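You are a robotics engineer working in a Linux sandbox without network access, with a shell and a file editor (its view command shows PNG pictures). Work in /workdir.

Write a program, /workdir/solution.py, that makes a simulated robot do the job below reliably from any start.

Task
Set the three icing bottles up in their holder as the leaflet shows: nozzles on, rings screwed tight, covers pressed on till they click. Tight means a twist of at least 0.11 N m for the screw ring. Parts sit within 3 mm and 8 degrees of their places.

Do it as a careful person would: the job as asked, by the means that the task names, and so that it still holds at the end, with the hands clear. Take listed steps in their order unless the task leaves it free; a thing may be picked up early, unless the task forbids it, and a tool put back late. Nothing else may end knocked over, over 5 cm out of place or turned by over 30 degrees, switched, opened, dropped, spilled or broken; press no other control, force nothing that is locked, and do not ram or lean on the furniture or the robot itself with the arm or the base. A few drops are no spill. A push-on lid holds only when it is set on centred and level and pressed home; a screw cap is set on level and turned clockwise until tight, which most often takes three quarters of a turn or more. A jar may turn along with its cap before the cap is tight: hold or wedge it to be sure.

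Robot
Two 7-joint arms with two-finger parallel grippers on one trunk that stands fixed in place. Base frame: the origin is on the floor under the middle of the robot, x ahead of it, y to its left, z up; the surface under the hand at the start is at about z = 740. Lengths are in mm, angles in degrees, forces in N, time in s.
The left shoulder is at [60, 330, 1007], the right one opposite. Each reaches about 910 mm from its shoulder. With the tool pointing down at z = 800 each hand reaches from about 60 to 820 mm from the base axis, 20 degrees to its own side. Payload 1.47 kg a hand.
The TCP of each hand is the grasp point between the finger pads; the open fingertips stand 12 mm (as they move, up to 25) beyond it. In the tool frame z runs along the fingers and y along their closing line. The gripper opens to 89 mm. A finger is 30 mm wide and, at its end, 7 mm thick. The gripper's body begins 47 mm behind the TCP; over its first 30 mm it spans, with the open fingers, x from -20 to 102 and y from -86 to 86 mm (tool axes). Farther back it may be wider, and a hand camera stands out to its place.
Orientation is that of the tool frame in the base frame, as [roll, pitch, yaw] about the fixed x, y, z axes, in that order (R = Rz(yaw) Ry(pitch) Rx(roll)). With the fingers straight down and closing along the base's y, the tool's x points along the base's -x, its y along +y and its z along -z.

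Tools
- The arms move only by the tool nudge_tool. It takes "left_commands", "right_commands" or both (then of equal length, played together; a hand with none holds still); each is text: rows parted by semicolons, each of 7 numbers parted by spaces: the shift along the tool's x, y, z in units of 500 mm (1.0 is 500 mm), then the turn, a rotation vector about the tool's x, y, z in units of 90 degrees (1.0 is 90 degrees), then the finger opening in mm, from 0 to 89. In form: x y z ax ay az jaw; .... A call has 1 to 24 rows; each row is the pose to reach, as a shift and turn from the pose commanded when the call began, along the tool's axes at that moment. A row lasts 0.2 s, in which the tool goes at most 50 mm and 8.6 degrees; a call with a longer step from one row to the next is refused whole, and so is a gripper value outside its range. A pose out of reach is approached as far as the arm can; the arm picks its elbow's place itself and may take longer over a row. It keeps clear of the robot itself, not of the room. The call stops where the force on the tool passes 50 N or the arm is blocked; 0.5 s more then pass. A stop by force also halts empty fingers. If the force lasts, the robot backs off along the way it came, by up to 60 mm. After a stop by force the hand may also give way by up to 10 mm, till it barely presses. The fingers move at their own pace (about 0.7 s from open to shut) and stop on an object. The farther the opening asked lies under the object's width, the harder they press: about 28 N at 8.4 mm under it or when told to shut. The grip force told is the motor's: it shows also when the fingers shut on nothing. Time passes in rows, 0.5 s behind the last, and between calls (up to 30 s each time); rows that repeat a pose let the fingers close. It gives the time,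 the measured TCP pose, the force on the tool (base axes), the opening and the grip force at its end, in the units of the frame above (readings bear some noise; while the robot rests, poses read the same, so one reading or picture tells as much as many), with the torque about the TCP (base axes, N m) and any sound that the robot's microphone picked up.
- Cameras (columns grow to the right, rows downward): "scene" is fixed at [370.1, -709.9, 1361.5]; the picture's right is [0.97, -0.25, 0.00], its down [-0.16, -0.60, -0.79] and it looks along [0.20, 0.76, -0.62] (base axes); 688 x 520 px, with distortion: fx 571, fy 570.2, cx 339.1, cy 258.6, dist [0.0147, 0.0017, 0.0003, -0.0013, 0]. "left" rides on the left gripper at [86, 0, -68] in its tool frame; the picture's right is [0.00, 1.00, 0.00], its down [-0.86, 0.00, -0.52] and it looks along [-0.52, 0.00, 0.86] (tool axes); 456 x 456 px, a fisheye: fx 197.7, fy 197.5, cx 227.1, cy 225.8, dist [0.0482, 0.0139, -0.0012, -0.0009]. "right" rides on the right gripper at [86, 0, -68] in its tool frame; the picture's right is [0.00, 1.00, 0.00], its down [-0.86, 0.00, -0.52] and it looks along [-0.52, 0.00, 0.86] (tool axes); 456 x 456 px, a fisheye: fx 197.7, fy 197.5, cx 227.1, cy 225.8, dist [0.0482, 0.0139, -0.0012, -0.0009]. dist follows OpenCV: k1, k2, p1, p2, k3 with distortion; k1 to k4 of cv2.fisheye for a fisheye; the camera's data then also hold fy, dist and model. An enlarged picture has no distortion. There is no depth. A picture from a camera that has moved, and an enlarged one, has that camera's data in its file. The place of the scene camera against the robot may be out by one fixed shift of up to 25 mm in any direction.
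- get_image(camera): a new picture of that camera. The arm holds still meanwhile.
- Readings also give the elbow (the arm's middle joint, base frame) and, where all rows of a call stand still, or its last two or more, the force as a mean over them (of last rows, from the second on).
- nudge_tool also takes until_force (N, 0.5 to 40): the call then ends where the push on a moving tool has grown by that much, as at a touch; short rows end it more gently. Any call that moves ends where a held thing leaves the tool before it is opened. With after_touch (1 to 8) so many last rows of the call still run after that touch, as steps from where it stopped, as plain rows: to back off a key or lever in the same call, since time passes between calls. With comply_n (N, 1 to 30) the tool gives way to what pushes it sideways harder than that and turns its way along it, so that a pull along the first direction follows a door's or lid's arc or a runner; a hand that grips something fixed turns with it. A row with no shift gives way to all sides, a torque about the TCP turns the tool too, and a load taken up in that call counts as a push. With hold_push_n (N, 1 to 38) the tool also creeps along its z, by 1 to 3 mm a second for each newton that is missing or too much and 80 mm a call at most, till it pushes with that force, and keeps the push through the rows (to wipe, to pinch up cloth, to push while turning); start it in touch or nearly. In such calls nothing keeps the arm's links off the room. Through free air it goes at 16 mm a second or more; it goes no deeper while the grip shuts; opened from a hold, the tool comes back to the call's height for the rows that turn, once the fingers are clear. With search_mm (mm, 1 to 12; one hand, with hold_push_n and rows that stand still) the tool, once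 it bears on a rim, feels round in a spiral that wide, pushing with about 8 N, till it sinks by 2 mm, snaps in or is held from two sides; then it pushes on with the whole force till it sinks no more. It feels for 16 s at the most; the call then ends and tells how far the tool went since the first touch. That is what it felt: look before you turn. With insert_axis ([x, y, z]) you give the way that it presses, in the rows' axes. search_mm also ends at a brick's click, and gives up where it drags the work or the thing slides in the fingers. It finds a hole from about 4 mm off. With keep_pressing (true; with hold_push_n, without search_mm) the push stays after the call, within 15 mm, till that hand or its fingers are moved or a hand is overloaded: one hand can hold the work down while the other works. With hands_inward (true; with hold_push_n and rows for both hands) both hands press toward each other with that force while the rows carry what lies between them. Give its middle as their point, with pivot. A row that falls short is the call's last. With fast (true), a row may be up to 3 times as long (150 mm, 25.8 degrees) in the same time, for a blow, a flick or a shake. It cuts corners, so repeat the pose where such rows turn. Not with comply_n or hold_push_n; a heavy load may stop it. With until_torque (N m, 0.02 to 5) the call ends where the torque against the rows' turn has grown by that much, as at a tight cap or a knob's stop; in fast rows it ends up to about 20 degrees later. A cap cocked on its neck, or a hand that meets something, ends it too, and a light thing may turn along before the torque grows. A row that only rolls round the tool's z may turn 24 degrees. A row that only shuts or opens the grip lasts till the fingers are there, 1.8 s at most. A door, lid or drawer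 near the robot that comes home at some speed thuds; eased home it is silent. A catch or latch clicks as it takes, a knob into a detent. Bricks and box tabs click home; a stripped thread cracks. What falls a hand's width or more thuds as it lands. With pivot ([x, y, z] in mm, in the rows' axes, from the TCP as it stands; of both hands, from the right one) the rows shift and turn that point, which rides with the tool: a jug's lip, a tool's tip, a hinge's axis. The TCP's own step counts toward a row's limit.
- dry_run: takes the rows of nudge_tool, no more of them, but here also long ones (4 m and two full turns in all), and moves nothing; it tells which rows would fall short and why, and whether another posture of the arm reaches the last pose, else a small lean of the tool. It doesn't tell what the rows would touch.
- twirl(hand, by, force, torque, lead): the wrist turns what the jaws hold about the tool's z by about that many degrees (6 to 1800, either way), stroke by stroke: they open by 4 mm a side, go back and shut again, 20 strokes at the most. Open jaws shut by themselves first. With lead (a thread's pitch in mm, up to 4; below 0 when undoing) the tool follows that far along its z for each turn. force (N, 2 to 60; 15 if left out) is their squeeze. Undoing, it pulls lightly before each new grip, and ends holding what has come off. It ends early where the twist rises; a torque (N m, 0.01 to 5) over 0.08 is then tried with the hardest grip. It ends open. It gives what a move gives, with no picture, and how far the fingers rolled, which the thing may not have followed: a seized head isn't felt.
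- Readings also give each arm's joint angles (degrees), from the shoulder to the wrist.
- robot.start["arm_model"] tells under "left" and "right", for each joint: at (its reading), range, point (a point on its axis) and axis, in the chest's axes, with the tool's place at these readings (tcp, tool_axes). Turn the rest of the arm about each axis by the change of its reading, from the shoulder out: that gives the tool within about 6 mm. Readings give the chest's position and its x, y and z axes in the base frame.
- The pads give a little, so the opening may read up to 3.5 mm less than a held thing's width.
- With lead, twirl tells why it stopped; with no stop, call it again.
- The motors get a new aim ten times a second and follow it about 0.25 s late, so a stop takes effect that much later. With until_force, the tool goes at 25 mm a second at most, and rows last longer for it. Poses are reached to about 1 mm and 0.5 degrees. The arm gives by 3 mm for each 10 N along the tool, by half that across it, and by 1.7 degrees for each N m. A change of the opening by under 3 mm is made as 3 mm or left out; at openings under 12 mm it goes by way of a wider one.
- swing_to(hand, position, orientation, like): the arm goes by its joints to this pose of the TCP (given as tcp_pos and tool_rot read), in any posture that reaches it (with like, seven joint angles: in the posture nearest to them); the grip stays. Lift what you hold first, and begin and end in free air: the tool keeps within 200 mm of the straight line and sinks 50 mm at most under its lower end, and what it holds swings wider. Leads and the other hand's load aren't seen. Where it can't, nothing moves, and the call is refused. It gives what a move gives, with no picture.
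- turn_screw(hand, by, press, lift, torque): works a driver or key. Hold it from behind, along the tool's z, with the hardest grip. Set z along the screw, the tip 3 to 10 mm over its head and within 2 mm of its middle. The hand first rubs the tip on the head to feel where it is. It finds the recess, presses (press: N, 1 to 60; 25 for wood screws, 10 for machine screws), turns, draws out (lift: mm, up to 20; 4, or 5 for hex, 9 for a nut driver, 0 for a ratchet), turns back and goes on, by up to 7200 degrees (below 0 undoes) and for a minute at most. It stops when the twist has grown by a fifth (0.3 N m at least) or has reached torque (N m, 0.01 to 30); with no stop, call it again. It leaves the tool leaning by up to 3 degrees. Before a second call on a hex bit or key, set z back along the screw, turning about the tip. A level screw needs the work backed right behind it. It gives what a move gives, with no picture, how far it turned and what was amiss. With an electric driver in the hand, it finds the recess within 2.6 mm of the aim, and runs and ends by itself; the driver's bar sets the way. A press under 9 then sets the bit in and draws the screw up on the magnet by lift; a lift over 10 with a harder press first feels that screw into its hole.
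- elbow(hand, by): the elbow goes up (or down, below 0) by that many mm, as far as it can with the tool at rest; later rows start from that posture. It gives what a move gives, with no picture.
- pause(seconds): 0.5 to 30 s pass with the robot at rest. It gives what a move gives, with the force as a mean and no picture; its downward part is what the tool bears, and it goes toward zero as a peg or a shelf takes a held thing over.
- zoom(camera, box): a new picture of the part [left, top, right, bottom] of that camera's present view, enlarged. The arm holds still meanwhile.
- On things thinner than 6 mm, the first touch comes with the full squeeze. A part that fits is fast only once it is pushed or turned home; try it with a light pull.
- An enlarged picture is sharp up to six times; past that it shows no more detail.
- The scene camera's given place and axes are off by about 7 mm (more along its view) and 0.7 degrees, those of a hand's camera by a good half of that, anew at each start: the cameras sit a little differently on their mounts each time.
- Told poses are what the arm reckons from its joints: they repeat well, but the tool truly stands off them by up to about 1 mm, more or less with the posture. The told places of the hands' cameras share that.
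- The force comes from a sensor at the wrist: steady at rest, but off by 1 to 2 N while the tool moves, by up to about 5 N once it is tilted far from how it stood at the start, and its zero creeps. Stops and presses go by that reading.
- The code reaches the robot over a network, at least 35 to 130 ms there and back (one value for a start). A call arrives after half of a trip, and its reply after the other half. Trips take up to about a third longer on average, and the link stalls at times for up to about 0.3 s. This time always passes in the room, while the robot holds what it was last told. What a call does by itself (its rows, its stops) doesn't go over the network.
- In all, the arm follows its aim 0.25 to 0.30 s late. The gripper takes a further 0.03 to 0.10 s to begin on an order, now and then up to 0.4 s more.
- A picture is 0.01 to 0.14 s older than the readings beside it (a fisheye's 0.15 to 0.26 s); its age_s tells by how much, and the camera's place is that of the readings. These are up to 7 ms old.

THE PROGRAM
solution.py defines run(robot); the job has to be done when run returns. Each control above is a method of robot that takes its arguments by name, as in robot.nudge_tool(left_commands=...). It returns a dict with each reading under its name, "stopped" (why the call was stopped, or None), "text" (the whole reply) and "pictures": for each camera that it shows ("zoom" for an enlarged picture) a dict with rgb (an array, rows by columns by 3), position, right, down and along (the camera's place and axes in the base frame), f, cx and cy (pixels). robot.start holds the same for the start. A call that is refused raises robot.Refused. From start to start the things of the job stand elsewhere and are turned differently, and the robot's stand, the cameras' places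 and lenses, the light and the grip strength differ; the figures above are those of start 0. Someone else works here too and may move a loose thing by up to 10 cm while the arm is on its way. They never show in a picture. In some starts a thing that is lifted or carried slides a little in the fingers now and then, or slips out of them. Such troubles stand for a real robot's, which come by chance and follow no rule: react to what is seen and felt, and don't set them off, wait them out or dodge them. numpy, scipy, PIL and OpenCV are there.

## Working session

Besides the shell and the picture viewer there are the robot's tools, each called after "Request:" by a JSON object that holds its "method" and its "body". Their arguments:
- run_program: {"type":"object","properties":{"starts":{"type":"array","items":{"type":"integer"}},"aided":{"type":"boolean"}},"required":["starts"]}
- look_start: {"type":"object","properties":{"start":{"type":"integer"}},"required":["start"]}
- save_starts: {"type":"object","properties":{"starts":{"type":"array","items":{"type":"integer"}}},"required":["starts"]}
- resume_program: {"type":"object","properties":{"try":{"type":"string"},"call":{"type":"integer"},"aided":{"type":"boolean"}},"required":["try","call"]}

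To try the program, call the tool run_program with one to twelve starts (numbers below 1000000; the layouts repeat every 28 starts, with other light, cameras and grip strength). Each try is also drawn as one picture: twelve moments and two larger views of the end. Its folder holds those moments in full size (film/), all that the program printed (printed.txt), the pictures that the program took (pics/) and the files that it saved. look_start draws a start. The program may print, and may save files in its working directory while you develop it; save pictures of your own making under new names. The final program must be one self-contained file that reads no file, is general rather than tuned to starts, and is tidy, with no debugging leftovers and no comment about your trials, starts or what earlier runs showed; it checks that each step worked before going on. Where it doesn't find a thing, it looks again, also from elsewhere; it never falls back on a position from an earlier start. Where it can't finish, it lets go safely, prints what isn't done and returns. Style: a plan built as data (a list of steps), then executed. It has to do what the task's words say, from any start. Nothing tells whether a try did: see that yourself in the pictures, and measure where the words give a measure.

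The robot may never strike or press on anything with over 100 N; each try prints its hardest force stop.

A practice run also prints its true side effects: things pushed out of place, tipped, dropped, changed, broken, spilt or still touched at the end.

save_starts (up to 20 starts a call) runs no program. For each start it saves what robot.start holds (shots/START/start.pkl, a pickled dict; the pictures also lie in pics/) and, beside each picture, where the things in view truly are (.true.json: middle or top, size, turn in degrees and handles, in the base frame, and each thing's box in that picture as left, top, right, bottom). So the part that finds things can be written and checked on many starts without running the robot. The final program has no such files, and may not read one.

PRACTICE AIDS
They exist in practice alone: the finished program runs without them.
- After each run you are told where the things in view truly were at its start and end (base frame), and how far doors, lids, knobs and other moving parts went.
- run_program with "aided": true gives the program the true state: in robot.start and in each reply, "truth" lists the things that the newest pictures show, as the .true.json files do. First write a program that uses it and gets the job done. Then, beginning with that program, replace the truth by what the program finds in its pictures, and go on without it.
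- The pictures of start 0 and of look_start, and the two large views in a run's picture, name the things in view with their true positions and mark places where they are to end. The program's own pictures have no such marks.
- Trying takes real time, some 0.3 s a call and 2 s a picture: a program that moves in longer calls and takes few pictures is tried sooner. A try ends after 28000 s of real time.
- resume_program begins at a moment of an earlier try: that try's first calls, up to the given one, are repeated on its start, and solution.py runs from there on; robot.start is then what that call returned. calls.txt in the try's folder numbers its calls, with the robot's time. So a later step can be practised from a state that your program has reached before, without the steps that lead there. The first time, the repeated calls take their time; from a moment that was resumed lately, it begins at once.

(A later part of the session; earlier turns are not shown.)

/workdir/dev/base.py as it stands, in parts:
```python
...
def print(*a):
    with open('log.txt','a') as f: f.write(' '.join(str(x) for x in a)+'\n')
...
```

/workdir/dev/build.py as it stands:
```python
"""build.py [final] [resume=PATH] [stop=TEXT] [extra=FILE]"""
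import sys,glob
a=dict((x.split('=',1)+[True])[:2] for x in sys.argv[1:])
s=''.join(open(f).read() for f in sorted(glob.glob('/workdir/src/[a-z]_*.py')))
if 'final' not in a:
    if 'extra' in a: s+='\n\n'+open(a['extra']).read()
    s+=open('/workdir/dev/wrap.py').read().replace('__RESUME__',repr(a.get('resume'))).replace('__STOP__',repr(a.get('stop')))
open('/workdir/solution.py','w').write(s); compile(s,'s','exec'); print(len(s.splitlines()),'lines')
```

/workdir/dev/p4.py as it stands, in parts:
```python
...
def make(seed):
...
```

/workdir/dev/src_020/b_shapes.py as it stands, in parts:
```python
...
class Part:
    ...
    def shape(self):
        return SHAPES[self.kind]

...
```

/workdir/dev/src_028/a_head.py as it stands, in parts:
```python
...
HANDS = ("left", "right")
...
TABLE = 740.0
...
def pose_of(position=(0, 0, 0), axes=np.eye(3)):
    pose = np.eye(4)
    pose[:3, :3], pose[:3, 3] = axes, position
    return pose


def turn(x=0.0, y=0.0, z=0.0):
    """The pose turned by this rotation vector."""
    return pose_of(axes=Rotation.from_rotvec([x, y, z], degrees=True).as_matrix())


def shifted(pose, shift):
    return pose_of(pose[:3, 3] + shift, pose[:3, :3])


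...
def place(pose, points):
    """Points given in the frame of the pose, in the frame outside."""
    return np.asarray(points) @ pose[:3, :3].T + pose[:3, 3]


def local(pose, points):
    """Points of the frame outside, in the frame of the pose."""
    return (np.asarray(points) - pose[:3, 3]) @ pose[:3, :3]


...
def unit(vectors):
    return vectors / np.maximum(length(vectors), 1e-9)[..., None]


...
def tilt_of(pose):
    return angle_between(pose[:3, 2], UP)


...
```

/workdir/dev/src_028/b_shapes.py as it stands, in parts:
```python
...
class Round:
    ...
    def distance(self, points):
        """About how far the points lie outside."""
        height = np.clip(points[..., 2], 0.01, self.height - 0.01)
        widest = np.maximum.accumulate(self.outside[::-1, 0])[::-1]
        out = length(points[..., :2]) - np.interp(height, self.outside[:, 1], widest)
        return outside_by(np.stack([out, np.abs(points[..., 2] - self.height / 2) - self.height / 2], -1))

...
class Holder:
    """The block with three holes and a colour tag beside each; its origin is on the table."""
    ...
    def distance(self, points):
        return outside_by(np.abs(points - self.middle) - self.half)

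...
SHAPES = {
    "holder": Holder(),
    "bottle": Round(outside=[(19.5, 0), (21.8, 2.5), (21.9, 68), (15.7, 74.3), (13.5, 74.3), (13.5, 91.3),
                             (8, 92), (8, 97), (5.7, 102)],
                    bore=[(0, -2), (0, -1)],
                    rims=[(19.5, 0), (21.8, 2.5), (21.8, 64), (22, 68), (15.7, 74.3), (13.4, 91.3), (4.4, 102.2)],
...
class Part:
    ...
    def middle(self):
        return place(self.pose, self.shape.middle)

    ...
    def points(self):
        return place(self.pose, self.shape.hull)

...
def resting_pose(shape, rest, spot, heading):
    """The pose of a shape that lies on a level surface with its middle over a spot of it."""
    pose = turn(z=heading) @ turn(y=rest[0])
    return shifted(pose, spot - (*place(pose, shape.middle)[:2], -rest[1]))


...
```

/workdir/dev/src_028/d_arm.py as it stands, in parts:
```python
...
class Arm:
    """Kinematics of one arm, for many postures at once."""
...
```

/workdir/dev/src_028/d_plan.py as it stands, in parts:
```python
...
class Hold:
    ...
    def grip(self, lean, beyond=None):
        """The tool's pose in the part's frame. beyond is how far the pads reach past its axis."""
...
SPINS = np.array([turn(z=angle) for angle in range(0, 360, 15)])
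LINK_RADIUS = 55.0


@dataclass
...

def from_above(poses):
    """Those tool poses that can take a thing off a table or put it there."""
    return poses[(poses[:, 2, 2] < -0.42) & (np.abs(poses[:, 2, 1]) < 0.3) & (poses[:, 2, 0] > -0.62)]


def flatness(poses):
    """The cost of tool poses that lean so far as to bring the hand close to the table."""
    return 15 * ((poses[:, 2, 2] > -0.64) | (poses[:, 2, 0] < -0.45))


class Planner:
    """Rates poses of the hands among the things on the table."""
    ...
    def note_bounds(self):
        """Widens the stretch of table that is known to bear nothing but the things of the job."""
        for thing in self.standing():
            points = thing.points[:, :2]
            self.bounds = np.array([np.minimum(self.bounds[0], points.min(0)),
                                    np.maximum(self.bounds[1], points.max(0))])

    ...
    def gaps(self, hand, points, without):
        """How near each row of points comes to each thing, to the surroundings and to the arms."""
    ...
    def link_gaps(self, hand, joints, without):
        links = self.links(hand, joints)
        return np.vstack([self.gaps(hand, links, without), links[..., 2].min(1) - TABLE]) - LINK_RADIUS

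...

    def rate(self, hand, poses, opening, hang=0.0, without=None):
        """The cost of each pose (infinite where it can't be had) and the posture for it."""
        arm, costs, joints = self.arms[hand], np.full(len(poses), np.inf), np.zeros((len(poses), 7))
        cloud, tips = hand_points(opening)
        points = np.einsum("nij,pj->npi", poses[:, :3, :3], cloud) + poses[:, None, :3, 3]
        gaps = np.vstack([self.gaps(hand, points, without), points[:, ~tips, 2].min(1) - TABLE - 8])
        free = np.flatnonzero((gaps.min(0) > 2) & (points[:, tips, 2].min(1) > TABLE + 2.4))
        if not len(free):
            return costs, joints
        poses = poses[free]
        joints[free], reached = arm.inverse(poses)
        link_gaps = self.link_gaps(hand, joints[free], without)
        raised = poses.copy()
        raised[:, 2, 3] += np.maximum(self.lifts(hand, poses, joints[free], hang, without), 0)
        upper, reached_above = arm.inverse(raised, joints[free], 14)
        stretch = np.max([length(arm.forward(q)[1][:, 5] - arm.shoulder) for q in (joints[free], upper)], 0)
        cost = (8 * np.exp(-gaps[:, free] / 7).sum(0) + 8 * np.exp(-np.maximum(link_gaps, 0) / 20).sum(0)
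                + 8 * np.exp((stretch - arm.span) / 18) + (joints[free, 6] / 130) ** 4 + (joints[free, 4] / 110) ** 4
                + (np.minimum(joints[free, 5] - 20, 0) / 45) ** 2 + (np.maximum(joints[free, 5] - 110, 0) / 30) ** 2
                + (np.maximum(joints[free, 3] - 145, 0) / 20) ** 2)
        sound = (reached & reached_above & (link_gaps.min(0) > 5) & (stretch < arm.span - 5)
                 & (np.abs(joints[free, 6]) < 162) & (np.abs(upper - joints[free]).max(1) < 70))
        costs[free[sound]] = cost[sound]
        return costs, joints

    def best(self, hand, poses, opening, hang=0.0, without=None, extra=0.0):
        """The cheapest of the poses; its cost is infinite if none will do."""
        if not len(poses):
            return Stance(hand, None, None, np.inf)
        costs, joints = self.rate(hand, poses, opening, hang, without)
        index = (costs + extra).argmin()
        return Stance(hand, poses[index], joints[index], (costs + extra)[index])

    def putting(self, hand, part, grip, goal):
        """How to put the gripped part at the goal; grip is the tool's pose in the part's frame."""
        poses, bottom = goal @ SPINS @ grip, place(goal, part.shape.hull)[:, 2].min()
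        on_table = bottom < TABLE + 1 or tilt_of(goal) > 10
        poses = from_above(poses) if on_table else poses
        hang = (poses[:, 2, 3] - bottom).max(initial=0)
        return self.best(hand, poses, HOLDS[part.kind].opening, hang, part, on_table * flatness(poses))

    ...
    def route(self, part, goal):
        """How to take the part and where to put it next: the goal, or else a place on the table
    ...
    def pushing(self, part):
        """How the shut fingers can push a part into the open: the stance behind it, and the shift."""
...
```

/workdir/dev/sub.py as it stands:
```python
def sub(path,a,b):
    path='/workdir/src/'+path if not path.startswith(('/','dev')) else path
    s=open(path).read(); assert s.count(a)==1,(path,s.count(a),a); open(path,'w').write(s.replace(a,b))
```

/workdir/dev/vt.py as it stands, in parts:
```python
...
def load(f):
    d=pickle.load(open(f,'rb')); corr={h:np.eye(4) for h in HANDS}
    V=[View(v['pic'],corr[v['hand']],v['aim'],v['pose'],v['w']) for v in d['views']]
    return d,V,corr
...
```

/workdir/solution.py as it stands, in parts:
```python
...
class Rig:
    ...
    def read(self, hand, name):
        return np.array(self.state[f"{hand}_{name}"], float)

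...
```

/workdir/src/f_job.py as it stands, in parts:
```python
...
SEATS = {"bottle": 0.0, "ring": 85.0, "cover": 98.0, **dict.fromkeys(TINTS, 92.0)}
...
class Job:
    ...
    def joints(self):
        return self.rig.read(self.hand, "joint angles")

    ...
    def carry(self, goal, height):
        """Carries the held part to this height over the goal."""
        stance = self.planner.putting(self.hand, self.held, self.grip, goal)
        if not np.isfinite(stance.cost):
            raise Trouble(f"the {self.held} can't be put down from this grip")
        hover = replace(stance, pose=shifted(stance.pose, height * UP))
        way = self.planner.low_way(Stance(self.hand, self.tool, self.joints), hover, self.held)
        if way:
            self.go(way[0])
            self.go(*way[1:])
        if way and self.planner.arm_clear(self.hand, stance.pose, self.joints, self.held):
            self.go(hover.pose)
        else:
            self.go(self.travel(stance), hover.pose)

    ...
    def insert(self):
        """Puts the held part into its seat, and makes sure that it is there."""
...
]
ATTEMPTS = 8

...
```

```bash
cd /workdir && python3 - <<'EOF'
import glob,re,cv2,numpy as np
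calls=[l.split() for l in open('runs/031_start124/calls.txt')]
fs=sorted(glob.glob('runs/031_start124/pics/*zoom.png'),key=lambda f:int(re.findall(r'(\d+)_zoom',f)[0]))
z=[i for i,c in enumerate(calls) if c[-1]=='zoom']
print(len(fs),len(z))
t=[]
for f,i in zip(fs,z):
    if i<340 or i>600: continue
    if calls[i-1][-1]!='nudge_tool': continue
    im=cv2.resize(cv2.imread(f),(240,240),interpolation=cv2.INTER_AREA); cv2.putText(im,f"{calls[i][0]} {calls[i][1]}",(5,18),0,0.55,(0,255,255),2); t.append(im)
print(len(t))
while len(t)%7: t.append(t[0]*0)
cv2.imwrite('/tmp/m.png',np.vstack([np.hstack(t[i:i+7]) for i in range(0,len(t),7)]))
EOF
```

```text
218 218
21
```

View /tmp/m.png

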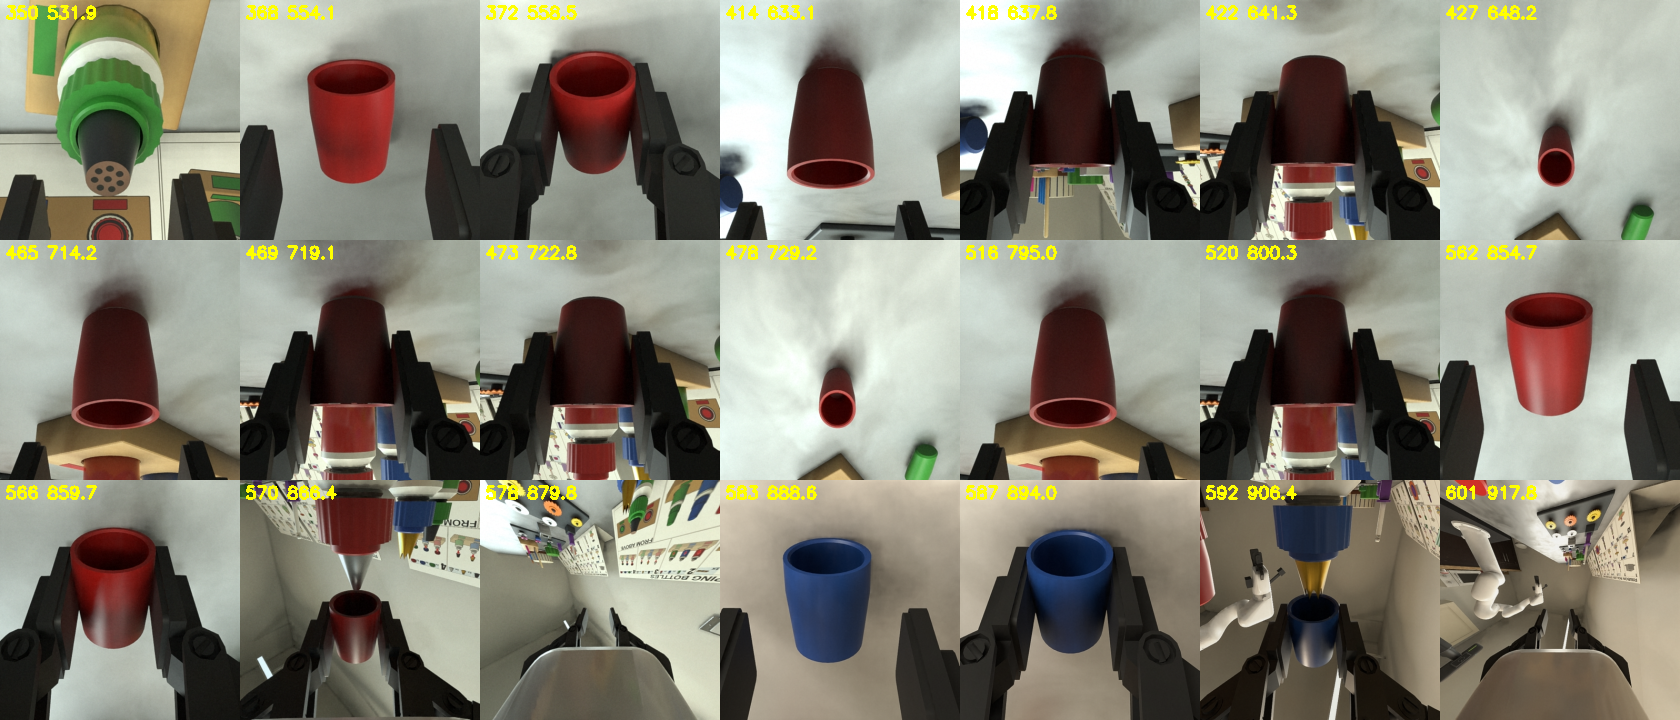

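```bash
cd /workdir && cat dev/p4.py | head -60; cat dev/vt.py | head -40; ls runs/032_start124/state*; python3 - <<'EOF'
import json,glob,re
calls=[l.split() for l in open('/workdir/runs/031_start124/calls.txt')]
fs=sorted(glob.glob('/workdir/runs/031_start124/pics/*zoom.json'),key=lambda f:int(re.findall(r'(\d+)_zoom',f)[0]))
z=[int(c[0]) for c in calls if c[-1]=='zoom']
for f,i in zip(fs,z):
    if i in (412,414,418,422,465,469,473,516,520): 
        d=json.load(open(f)); print(i,{k:d[k] for k in ('position','along','right')})
print([' '.join(c) for c in calls[370:380]])
EOF
```

```text
"""p4.py first last : plans random layouts offline"""
import sys; sys.path.insert(0,'/workdir/dev')
from vt import *
def make(seed):
    r=np.random.default_rng(seed); dx=r.choice([0,50]); dy=r.choice([-100,-50,0,50,100])
    lo,hi=np.array([285+dx,-300+dy]),np.array([785+dx,300+dy]); P=[]
    for k,c in NAMES:
        p=Part(k,c,TINT.get(k,c))
        for _ in range(5000):
            s=r.uniform(lo,hi)
            if k=='holder':
                if r.random()<.35: p.pose=pose_of((r.uniform(570,625)+dx,dy+r.uniform(-25,25),740))@turn(z=r.choice([-90,90])+r.uniform(-12,12))
                else: p.pose=pose_of((*s,740))@turn(z=r.uniform(0,360))
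            else: p.pose=resting_pose(p.shape,p.shape.rests[0],np.array([*s,740]),r.uniform(0,360))
            q=p.points[:,:2]
            if (q>lo).all() and (q<hi).all() and all(o.shape.distance(local(o.pose,p.points)).min()>20 for o in P): break
        P.append(p)
    return P
def sim(seed):
    P=make(seed); st=pickle.load(open(f'shots/{seed%28}/start.pkl','rb')); pl=Planner({h:Arm(h,st) for h in HANDS},P); pl.note_bounds(); o=[]; t=time.time()
    for kinds in (('bottle',),('round','star','grass'),('ring',),('cover',)):
        for p in P:
            if p.kind not in kinds: continue
            goal=pose_of(place(P[0].pose,Holder.holes[p.colour]+(0,0,SEATS[p.kind]))); s=p.kind[0]; at=np.round(p.middle[:2])
            for leg in range(5):
                way=pl.route(p,goal)
                if way:
                    p.pose=way[1]; s+=f"{way[0].hand[0].upper()}{way[0].cost:.0f}"
                    if way[1] is goal: break
                    s+='*'
                else:
                    try: stn,sh=pl.pushing(p); p.pose=shifted(p.pose,sh-5*unit(sh)); s+='>'
                    except Trouble: s+=f' FAIL({p} {at})'; break
            else: s+=f' LOOP({p} {at})'
            p.pose=goal
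            for hold in {'ring':(HOLDS['ring'],COLLAR),'cover':(COVER_TOP,)}.get(p.kind,()):
                try: stn,a=pl.sweep(p,hold); s+='' if a>250 else f'[{180-tilt_of(stn.pose):.0f},{a}]'
                except Trouble: s+=' FAILSWEEP'
                if p.kind=='ring': p.pose=shifted(goal,(0,0,-7.5))
            o.append(s)
    print(seed,np.round(P[0].middle[:2]),round(heading_of(P[0].pose[:3,0])),' '.join(o),f'{time.time()-t:.0f}s',flush=True)
if __name__=='__main__':
    for s in range(int(sys.argv[1]),int(sys.argv[2])): sim(s)
"""offline helpers"""
import sys,pickle,json,glob,time,numpy as np,cv2,types
from PIL import Image
S=types.ModuleType('S'); sys.modules['S']=S
exec(compile(''.join(open(f).read() for f in sorted(glob.glob('/workdir/src/[a-z]_*.py'))),'sol','exec'),S.__dict__)
from S import *
NAMES=[('holder','wooden'),('bottle','red'),('round','red'),('bottle','blue'),('star','blue'),('bottle','green'),('grass','green'),('ring','red'),('cover','red'),('ring','blue'),('cover','blue'),('ring','green'),('cover','green')]
TINT={'round':'silver','star':'gold','grass':'black'}
def true_parts(things):
    th=[t for t in things if any(k in t['name'] for k in ('bottle','nozzle','screw ring'))]; assert len(th)==13,len(th)
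    out=[]
    for (k,c),t in zip(NAMES,th):
        p=Part(k,c,TINT.get(k,c)); ce=np.array(t['centre'])
        if k=='holder': p.pose=pose_of((ce[0],ce[1],740))@turn(z=t['yaw'])
        else:
            T=turn(z=t['yaw'])@turn(y=t['tilt']); p.pose=shifted(T,ce-place(T,p.shape.middle))
            if t['tilt']==0 and ce[2]<793: p.pose[2,3]=740
            if k=='cover' and t['tilt']>80: p.pose=resting_pose(p.shape,p.shape.rests[0],ce,t['yaw'])
        out.append(p)
    return out
def load(f):
    d=pickle.load(open(f,'rb')); corr={h:np.eye(4) for h in HANDS}
    V=[View(v['pic'],corr[v['hand']],v['aim'],v['pose'],v['w']) for v in d['views']]
    return d,V,corr
def overlay(view,parts,sc=2,crop=None):
    im=cv2.resize((255*(view.rgb/255.)**.8).astype(np.uint8),None,fx=sc,fy=sc,interpolation=cv2.INTER_CUBIC)
    cs,_=cv2.findContours(cv2.resize((view.clear<.5).astype(np.uint8),None,fx=sc,fy=sc,interpolation=0),cv2.RETR_LIST,cv2.CHAIN_APPROX_NONE); cv2.drawContours(im,cs,-1,(0,255,255),1)
    for p in parts:
        L=outline(p.shape,p.pose,view,[o for o in parts if o is not p])
        for u in view.project(L.points): cv2.circle(im,tuple(int(round(((v+.5)*sc-.5)*16)) for v in u),16,(255,0,255),-1,cv2.LINE_AA,4)
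    return im
def sheet(ims,cols,name='/tmp/m.png'):
    h=max(i.shape[0] for i in ims); w=max(i.shape[1] for i in ims); W=np.zeros((h*((len(ims)+cols-1)//cols),w*cols,3),np.uint8)
    for k,i in enumerate(ims): W[h*(k//cols):h*(k//cols)+i.shape[0],w*(k%cols):w*(k%cols)+i.shape[1]]=i
    Image.fromarray(W).save(name)
def cshow(corr): return ' '.join(f"{h[0]}:{np.round(c[:3,3],1)}{np.round(Rotation.from_matrix(c[:3,:3]).as_rotvec(degrees=True),2)}" for h,c in corr.items())
np.set_printoptions(suppress=True,linewidth=200)
def lview(run,n):
    """(view, job-like) for a logged look"""
    d=pickle.load(open(glob.glob(f'/workdir/runs/{run}/view{n:04d}.pkl')[0],'rb')); st=d['job']
runs/032_start124/state0000.pkl
runs/032_start124/state0026.pkl
runs/032_start124/state0043.pkl
runs/032_start124/state0060.pkl
runs/032_start124/state0077.pkl
runs/032_start124/state0094.pkl
runs/032_start124/state0111.pkl
runs/032_start124/state0128.pkl
runs/032_start124/state0145.pkl
runs/032_start124/state0213.pkl
runs/032_start124/state0230.pkl
runs/032_start124/state0286.pkl
runs/032_start124/state0303.pkl
runs/032_start124/state0376.pkl
runs/032_start124/state0396.pkl
runs/032_start124/state0419.pkl
runs/032_start124/state0440.pkl
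runs/032_start124/state0473.pkl
412 {'position': [389.3, 50.8, 974.3], 'along': [0.2375, -0.8898, -0.3897], 'right': [0.9664, 0.2572, 0.0019]}
414 {'position': [388.5, 49.9, 824.5], 'along': [0.2363, -0.8909, -0.3881], 'right': [0.9667, 0.256, 0.001]}
418 {'position': [389.0, 50.3, 785.7], 'along': [0.245, -0.8877, -0.3898], 'right': [0.9642, 0.2654, 0.0015]}
422 {'position': [371.0, 99.3, 806.3], 'along': [0.6571, -0.6421, -0.3951], 'right': [0.6997, 0.7144, 0.0028]}
465 {'position': [371.9, 101.0, 824.2], 'along': [0.6538, -0.65, -0.3874], 'right': [0.7055, 0.7087, 0.0019]}
469 {'position': [372.6, 103.4, 785.6], 'along': [0.6481, -0.6551, -0.3883], 'right': [0.7113, 0.7029, 0.0013]}
473 {'position': [371.9, 101.0, 805.6], 'along': [0.6484, -0.6549, -0.3883], 'right': [0.7109, 0.7033, 0.0009]}
516 {'position': [372.3, 100.5, 825.5], 'along': [0.6504, -0.6531, -0.3879], 'right': [0.7091, 0.7051, 0.0015]}
520 {'position': [371.6, 100.1, 785.4], 'along': [0.6559, -0.6473, -0.3883], 'right': [0.703, 0.7112, 0.0017]}
['371 558.4 s nudge_tool', '372 558.5 s zoom', '373 559.4 s nudge_tool', '374 564.1 s nudge_tool', '375 565.1 s nudge_tool', '376 566.3 s nudge_tool', '377 569.1 s swing_to', '378 569.2 s zoom', '379 569.4 s zoom', '380 569.5 s zoom']
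```

```bash
cd /workdir && cat > dev/p5.py <<'EOF'
"""p5.py first last : odd rests, plans with execution error"""
import sys; sys.path.insert(0,'/workdir/dev')
from p4 import *
def noisy(r,grip,s=1.0):
    return grip@shifted(turn(*(s*r.normal(0,(.4,.6,.4)))),s*r.normal(0,(.8,.3,.6)))
def trial(seed,kind,rest):
    r=np.random.default_rng(seed+1000); P=make(seed); st=pickle.load(open(f'shots/{seed%28}/start.pkl','rb')); pl=Planner({h:Arm(h,st) for h in HANDS},P); pl.note_bounds()
    order=['bottle','round','star','grass','ring','cover']; cands=[p for p in P if p.kind==kind]; p=cands[seed%len(cands)]
    seat=lambda q: pose_of(place(P[0].pose,Holder.holes[q.colour]+(0,0,SEATS[q.kind]-(7.5 if q.kind=='ring' and q is not p else 0))))
    for q in P[1:]:
        if order.index(q.kind)<order.index(kind): q.pose=seat(q)
    for _ in range(999):
        p.pose=resting_pose(p.shape,rest,np.array([*r.uniform(pl.bounds[0]+20,pl.bounds[1]-20),740]),r.uniform(0,360))
        if all(o.shape.distance(local(o.pose,p.points)).min()>5 for o in P if o is not p): break
    goal=seat(p); s=f'{seed} {kind} {rest[0]} at {np.round(p.middle[:2])}:'
    for leg in range(6):
        way=pl.route(p,goal)
        if way:
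            stn,to=way; grip=np.linalg.inv(p.pose)@stn.pose
            ok=np.mean([np.isfinite(pl.putting(stn.hand,p,noisy(r,grip),to,*EXEC).cost) for _ in range(10)])
            put=pl.putting(stn.hand,p,grip,to).pose
            lean=lambda T: round(np.degrees(np.arctan2(T[2,0],-T[2,2])))
            s+=f" {stn.hand[0].upper()}{stn.cost:.0f}({lean(stn.pose)}>{lean(put)} to {tilt_of(to):.0f}) ok={ok:.1f}"+(' <<<<' if ok<1 else ''); p.pose=to
            if to is goal: break
        else:
            try: stn,sh=pl.pushing(p); p.pose=shifted(p.pose,sh-5*unit(sh)); s+=' shove'
            except Trouble: s+=' FAIL'; break
    else: s+=' LOOP'
    print(s,flush=True)
EXEC=()
if __name__=='__main__':
    kinds=sys.argv[3:] or ['cover','ring','bottle','round','grass']
    for seed in range(int(sys.argv[1]),int(sys.argv[2])):
        for kind in kinds:
            for rest in SHAPES[kind].rests: trial(seed,kind,rest)
EOF
(timeout 500 python3 dev/p5.py 0 4 > /tmp/a.txt &  timeout 500 python3 dev/p5.py 4 8 > /tmp/b.txt; wait); cat /tmp/a.txt /tmp/b.txt | sort -k2,3 -s
```

```text
0 bottle 0 at [455.  70.]: L5(12>12 to 0) ok=1.0
1 bottle 0 at [ 583. -247.]: R5(12>12 to 0) ok=1.0
2 bottle 0 at [ 552. -129.]: L5(12>12 to 0) ok=1.0
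4 bottle 0 at [ 409. -104.]: L3(0>0 to 0) ok=1.0
5 bottle 0 at [649. 294.]: L3(0>0 to 0) ok=1.0
6 bottle 0 at [437. 136.]: L3(0>0 to 0) ok=1.0
0 bottle 90 at [455.  70.]: L17(-18>72 to 0) ok=1.0
1 bottle 90 at [ 583. -247.]: R12(-18>72 to 0) ok=1.0
2 bottle 90 at [ 552. -129.]: L15(18>18 to 90) ok=1.0 R11(-18>72 to 0) ok=1.0
4 bottle 90 at [ 409. -104.]: R8(-18>72 to 0) ok=1.0
5 bottle 90 at [402. 333.]: L29(30>-60 to 0) ok=1.0
6 bottle 90 at [437. 136.]: R8(-18>72 to 0) ok=1.0
0 cover 0 at [594. 108.]: R16(-12>-12 to 0) ok=1.0
1 cover 0 at [ 583. -247.]: R8(12>12 to 0) ok=1.0
2 cover 0 at [ 552. -129.]: L11(-12>-12 to 0) ok=1.0
3 cover 0 at [ 484. -238.]: R7(0>0 to 0) ok=1.0
4 cover 0 at [ 409. -104.]: L6(0>0 to 0) ok=1.0
5 cover 0 at [649. 294.]: L7(0>0 to 0) ok=1.0
6 cover 0 at [475.  36.]: R7(0>0 to 0) ok=1.0
0 cover 180 at [594. 108.]: R27(-36>48 to 96) ok=1.0 L10(-12>84 to 0) ok=1.0
1 cover 180 at [ 583. -247.]: R25(-36>48 to 96) ok=0.2 <<<< L10(12>-84 to 0) ok=1.0
2 cover 180 at [ 552. -129.]: L26(-36>48 to 96) ok=0.6 <<<< R10(12>-84 to 0) ok=1.0
4 cover 180 at [ 409. -104.]: R25(-36>48 to 96) ok=0.3 <<<< R10(12>-84 to 0) ok=1.0
5 cover 180 at [402. 333.]: L30(-24>60 to 96) ok=1.0 R11(-12>84 to 0) ok=1.0
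6 cover 180 at [475.  36.]: R25(-36>48 to 96) ok=0.5 <<<< R10(12>-84 to 0) ok=1.0
0 cover 96 at [455.  70.]: L10(12>-84 to 0) ok=1.0
1 cover 96 at [ 583. -247.]: R11(-12>84 to 0) ok=1.0
2 cover 96 at [ 552. -129.]: R24(0>96 to 0) ok=1.0
3 cover 96 at [ 484. -238.]: R10(12>-84 to 0) ok=1.0
4 cover 96 at [ 409. -104.]: R11(-12>84 to 0) ok=1.0
5 cover 96 at [649. 294.]: L14(-12>84 to 0) ok=1.0
6 cover 96 at [475.  36.]: L10(12>-84 to 0) ok=1.0
0 grass 0 at [594. 108.]: L11(0>0 to 0) ok=1.0
1 grass 0 at [ 583. -247.]: R5(0>0 to 0) ok=1.0
2 grass 0 at [ 552. -129.]: L8(12>12 to 0) ok=1.0
4 grass 0 at [ 409. -104.]: L5(0>0 to 0) ok=1.0
5 grass 0 at [402. 333.]: L10(0>0 to 0) ok=1.0
0 grass 101 at [455.  70.]: R16(-5>96 to 0) ok=1.0
1 grass 101 at [ 583. -247.]: R15(-5>96 to 0) ok=1.0
2 grass 101 at [ 552. -129.]: R24(-5>96 to 0) ok=1.0
4 grass 101 at [ 409. -104.]: R14(-5>96 to 0) ok=1.0
5 grass 101 at [649. 294.]: L7(7>7 to 101) ok=1.0 R21(-5>96 to 0) ok=1.0
0 ring 0 at [594. 108.]: L14(12>12 to 0) ok=1.0
1 ring 0 at [ 583. -247.]: R7(12>12 to 0) ok=1.0
2 ring 0 at [ 552. -129.]: L9(12>12 to 0) ok=1.0
4 ring 0 at [ 409. -104.]: L6(0>0 to 0) ok=1.0
5 ring 0 at [649. 294.]: L6(0>0 to 0) ok=1.0
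6 ring 0 at [475.  36.]: R6(0>0 to 0) ok=1.0
0 ring 180 at [594. 108.]: R43(-36>54 to 90) ok=1.0 L9(-6>84 to 0) ok=1.0
1 ring 180 at [ 583. -247.]: L42(-36>54 to 90) ok=1.0 L9(18>-72 to 0) ok=1.0
2 ring 180 at [ 552. -129.]: L41(-36>54 to 90) ok=1.0 R9(-6>84 to 0) ok=1.0
4 ring 180 at [ 409. -104.]: R42(-36>54 to 90) ok=1.0 R9(-6>84 to 0) ok=1.0
5 ring 180 at [649. 294.]: L43(-36>54 to 90) ok=1.0 R10(-18>72 to 0) ok=1.0
6 ring 180 at [475.  36.]: R40(-36>54 to 90) ok=1.0 R9(-6>84 to 0) ok=1.0
0 ring 90 at [594. 108.]: L13(30>-60 to 0) ok=1.0
1 ring 90 at [ 583. -247.]: R9(-6>84 to 0) ok=1.0
2 ring 90 at [ 552. -129.]: R21(18>-72 to 0) ok=1.0
4 ring 90 at [ 409. -104.]: R9(-6>84 to 0) ok=1.0
5 ring 90 at [649. 294.]: L14(-6>84 to 0) ok=1.0
6 ring 90 at [475.  36.]: L8(18>-72 to 0) ok=1.0
0 round 0 at [594. 108.]: L11(12>12 to 0) ok=1.0
1 round 0 at [ 583. -247.]: R8(24>24 to 0) ok=1.0
2 round 0 at [ 552. -129.]: R6(0>0 to 0) ok=1.0
4 round 0 at [ 409. -104.]: L5(0>0 to 0) ok=1.0
5 round 0 at [402. 333.]: L11(0>0 to 0) ok=1.0
6 round 0 at [437. 136.]: L5(0>0 to 0) ok=1.0
0 round 104 at [455.  70.]: L22(-8>96 to 0) ok=1.0
1 round 104 at [ 583. -247.]: R18(-8>96 to 0) ok=1.0
2 round 104 at [ 552. -129.]: R26(-8>96 to 0) ok=1.0
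4 round 104 at [ 409. -104.]: L17(-8>96 to 0) ok=1.0
5 round 104 at [649. 294.]: L18(-8>96 to 0) ok=1.0
```

```bash
cd /workdir && cat > /tmp/ed.py <<'EOF'
import sys; sys.path.insert(0,'/workdir/dev')
from sub import sub
sub('d_plan.py','''LINK_RADIUS = 55.0
''','''LINK_RADIUS = 55.0
LEEWAY = 2.5  # mm and degrees by which limits are eased for a grip that has come out a little off its plan
''')
sub('d_plan.py','''def from_above(poses):
    """Those tool poses that can take a thing off a table or put it there."""
    return poses[(poses[:, 2, 2] < -0.42) & (np.abs(poses[:, 2, 1]) < 0.3) & (poses[:, 2, 0] > -0.62)]
''','''def from_above(poses, leeway=0.0):
    """Those tool poses that can take a thing off a table or put it there."""
    x, y, z = np.degrees(np.arcsin(np.clip(poses[:, 2, :3], -1, 1))).T
    return poses[(x > -38 - leeway) & (np.abs(y) < 17.5 + leeway) & (z < -25 + leeway)]
''')
sub('d_plan.py','''    def rate(self, hand, poses, opening, hang=0.0, without=None):''','''    def rate(self, hand, poses, opening, hang=0.0, without=None, leeway=0.0):''')
sub('d_plan.py','''        free = np.flatnonzero((gaps.min(0) > 2) & (points[:, tips, 2].min(1) > TABLE + 2.4))
''','''        free = np.flatnonzero((gaps.min(0) > 2 - leeway) & (points[:, tips, 2].min(1) > TABLE + 2.4 - leeway))
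''')
sub('d_plan.py','''        sound = (reached & reached_above & (link_gaps.min(0) > 5) & (stretch < arm.span - 5)
                 & (np.abs(joints[free, 6]) < 162) & (np.abs(upper - joints[free]).max(1) < 70))
''','''        sound = (reached & reached_above & (link_gaps.min(0) > 5 - leeway) & (stretch < arm.span - 5 + leeway)
                 & (np.abs(joints[free, 6]) < 162 + leeway) & (np.abs(upper - joints[free]).max(1) < 70 + leeway))
''')
sub('d_plan.py','''    def best(self, hand, poses, opening, hang=0.0, without=None, extra=0.0):''','''    def best(self, hand, poses, opening, hang=0.0, without=None, extra=0.0, leeway=0.0):''')
sub('d_plan.py','''        costs, joints = self.rate(hand, poses, opening, hang, without)
        index''','''        costs, joints = self.rate(hand, poses, opening, hang, without, leeway)
        index''')
sub('d_plan.py','''    def putting(self, hand, part, grip, goal):''','''    def putting(self, hand, part, grip, goal, leeway=0.0):''')
sub('d_plan.py','''        poses = from_above(poses) if on_table else poses
''','''        poses = from_above(poses, leeway) if on_table else poses
''')
sub('d_plan.py','''hang, part, on_table * flatness(poses))''','''hang, part, on_table * flatness(poses), leeway)''')
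sub('f_job.py','''        stance = self.planner.putting(self.hand, self.held, self.grip, goal)
''','''        stance = self.planner.putting(self.hand, self.held, self.grip, goal, LEEWAY)
''')
sub('f_job.py','ATTEMPTS = 8','ATTEMPTS = 12')
EOF
python3 /tmp/ed.py && sed -i 's/^EXEC=()/EXEC=(LEEWAY,)/' dev/p5.py && cat dev/odd.py; ls dev; (timeout 500 python3 dev/p5.py 0 8 cover > /tmp/a.txt &  timeout 500 python3 dev/p5.py 8 16 cover > /tmp/b.txt; wait); cat /tmp/a.txt /tmp/b.txt | sort -k2,3 -s | grep "180\|<<"
```

```text
_SIG = {0: [583.0, -33.0], 1: [648.0, -85.0], 2: [607.0, 10.0], 3: [593.0, -41.0], 4: [658.0, 4.0], 5: [474.0, 21.0], 6: [590.0, -51.0], 7: [519.0, 165.0], 8: [674.0, -96.0], 9: [482.0, 51.0], 10: [657.0, -23.0], 11: [642.0, 19.0], 12: [638.0, -99.0], 13: [619.0, 107.0], 14: [651.0, 50.0], 15: [643.0, 68.0], 16: [673.0, -74.0], 17: [649.0, 90.0], 18: [567.0, 52.0], 19: [413.0, 113.0], 20: [614.0, -47.0], 21: [403.0, 26.0], 22: [659.0, -17.0], 23: [598.0, 65.0], 24: [595.0, -23.0], 25: [588.0, 9.0], 26: [737.0, 89.0], 27: [531.0, 14.0]}
_TESTS = {
 1: {"red bottle": "lie", "star nozzle": "lie", "red ring": "lie"},
 2: {"round nozzle": "lie", "grass nozzle": "top", "blue cover": "upright"},
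 3: {"green bottle": "lie", "red ring": "top", "red cover": "beside"},
 4: {"grass nozzle": "lie", "blue ring": "beside", "green cover": "top upright"},
 5: {"round nozzle": "beside", "blue cover": "top"},
 6: {"green ring": "upside", "round nozzle": "top"},
 7: {"star nozzle": "lie", "red cover": "upside"},
 8: {"blue bottle": "lie beside", "green ring": "lie beside"},
}
_pending = None
_mount0 = Job.mount
def _odd_mount(self, part):
    """Sets a part down gently in an odd place and forgets where, to try the search and the recovery."""
    global _pending
    if _pending is None:
        layout = min(_SIG, key=lambda k: length(self.holder.middle[:2] - _SIG[k]))
        _pending = dict(_TESTS.get(layout, {})); _L("LAYOUT", layout, _pending)
    test = part.pose is not None and _pending.pop(str(part), None)
    if not test: return _mount0(self, part)
    pl, rests = self.planner, part.shape.rests
    rest = (next(r for r in rests if 20 < r[0] < 160) if "lie" in test or "upside" in test else next(r for r in rests if r[0] == 0) if "upright" in test else rests[0])
    if "lie" in test and part.kind in TINTS: rest = (62, 2 - place(turn(y=62), part.shape.hull)[:, 2].min())
    def put(spots, rest):
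        for spot in spots:
            for goal in pl.stopovers(part, spot, [rest]):
                if min(t.shape.distance(local(t.pose, place(goal, part.shape.hull))).min() for t in pl.standing(part)) < -0.5: continue
                st = pl.transfer(part, goal)
                if np.isfinite(st.cost):
                    self.take(part, st); self.lay_down(goal); return True
        _L("ODD: no way")
    if "top" in test:
        spots = place(self.holder.pose, [(x, y, 30) for x, y in ((42, 26), (-42, 26), (42, -26), (-42, -26), (42, 30), (-42, 30), (42, -30), (-42, -30), (42, 0), (-42, 0), (114, 30), (-114, 30), (114, -30), (-114, -30))])
    else:
        spots = list(pl.free_spots(part, 4))
    _L("ODD", part, test)
    if test != "beside": put(spots, rest)
    if "upside" in test: put(list(pl.free_spots(part, 4)), next(r for r in rests if r[0] == 180))
    if "beside" in test:
        def outlets(part):
            for heading in range(0, 360, 10):
                steps = np.outer(range(0, 401, 4), turn(z=heading)[:3, 0])
                gaps = np.array([t.shape.distance(local(t.pose, part.points + steps[:, None])).min(1) for t in pl.standing(part)])
                hit = np.flatnonzero(gaps.min(0) < 4)
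                if len(hit) and hit[0] > 1 and gaps[:, hit[0]].argmin() == 0:
                    yield heading, hit[0] / 3, steps[[*range(0, hit[0], 5), hit[0]]]
        pl.outlets = outlets
        try: self.shove(part)
        finally: del pl.outlets
    part.lose(); self.surveyed = False
Job.mount = _odd_mount
am.py
base.py
build.py
e1.py
e2.py
e3.py
e4.py
e5.py
e6.py
ends.py
final_031.py
grid.py
h1.py
heldset.pkl
heldset.py
lastpics.py
leaf.py
lg.sh
lint.py
lm.py
mont.py
odd.py
odd2.py
p1.py
p2.py
p3.py
p4.py
p5.py
r1.py
rep.py
rimstat.py
s1.py
s2.py
s3.py
s4.py
s5.py
src_018
src_019
src_020
src_021
src_022
src_024
src_028
sub.py
sv.py
tiles.py
undo.py
vt.py
wrap.py
0 cover 180 at [594. 108.]: R27(-36>48 to 96) ok=1.0 L10(-12>84 to 0) ok=1.0
1 cover 180 at [ 583. -247.]: R25(-36>48 to 96) ok=1.0 L10(12>-84 to 0) ok=1.0
2 cover 180 at [ 552. -129.]: L26(-36>48 to 96) ok=1.0 R10(12>-84 to 0) ok=1.0
3 cover 180 at [ 484. -238.]: R25(-36>48 to 96) ok=1.0 R10(12>-84 to 0) ok=1.0
4 cover 180 at [ 409. -104.]: R25(-36>48 to 96) ok=1.0 R10(12>-84 to 0) ok=1.0
5 cover 180 at [402. 333.]: L30(-24>60 to 96) ok=1.0 R11(-12>84 to 0) ok=1.0
6 cover 180 at [475.  36.]: R25(-36>48 to 96) ok=1.0 R10(12>-84 to 0) ok=1.0
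8 cover 180 at [438. 124.]: L25(-36>48 to 96) ok=1.0 R10(12>-84 to 0) ok=1.0
9 cover 180 at [330.  -8.]: L25(-36>48 to 96) ok=1.0 L12(24>-72 to 0) ok=1.0
10 cover 180 at [406. 146.]: L25(-36>48 to 96) ok=1.0 R11(12>-84 to 0) ok=1.0
11 cover 180 at [455. -92.]: R25(-36>48 to 96) ok=1.0 R11(12>-84 to 0) ok=1.0
12 cover 180 at [502. 105.]: L25(-36>48 to 96) ok=1.0 L11(12>-84 to 0) ok=1.0
13 cover 180 at [ 717. -111.]: R26(-36>48 to 96) ok=1.0 R11(12>-84 to 0) ok=1.0
```

```bash
cd /workdir && python3 - <<'EOF'
s=open('dev/odd.py').read()
a=s.index('_TESTS = {'); b=s.index('_pending = None')
t='''_TESTS = {
 21: {"red cover": "upside", "blue ring": "upside"},
 22: {"blue cover": "upside", "round nozzle": "lie"},
 23: {"green cover": "upside", "red ring": "upside"},
 24: {"red cover": "upside", "star nozzle": "lie"},
 25: {"blue cover": "upside", "green bottle": "lie"},
 26: {"green cover": "upside", "grass nozzle": "lie"},
 27: {"red cover": "upside", "green ring": "upside"},
 0: {"blue cover": "upside", "red bottle": "lie beside"},
 1: {"green cover": "upside", "blue ring": "lie beside"},
 2: {"red cover": "upside beside", "round nozzle": "lie beside"},
 3: {"blue cover": "upside beside", "red ring": "upside beside"},
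 4: {"green cover": "upside", "blue cover": "upright beside"},
}
'''
open('dev/odd3.py','w').write(s[:a]+t+s[b:])
EOF
python3 dev/build.py extra=dev/odd3.py && rm -rf dev/src_033 && cp -r src dev/src_033
```

```text
1940 lines
```

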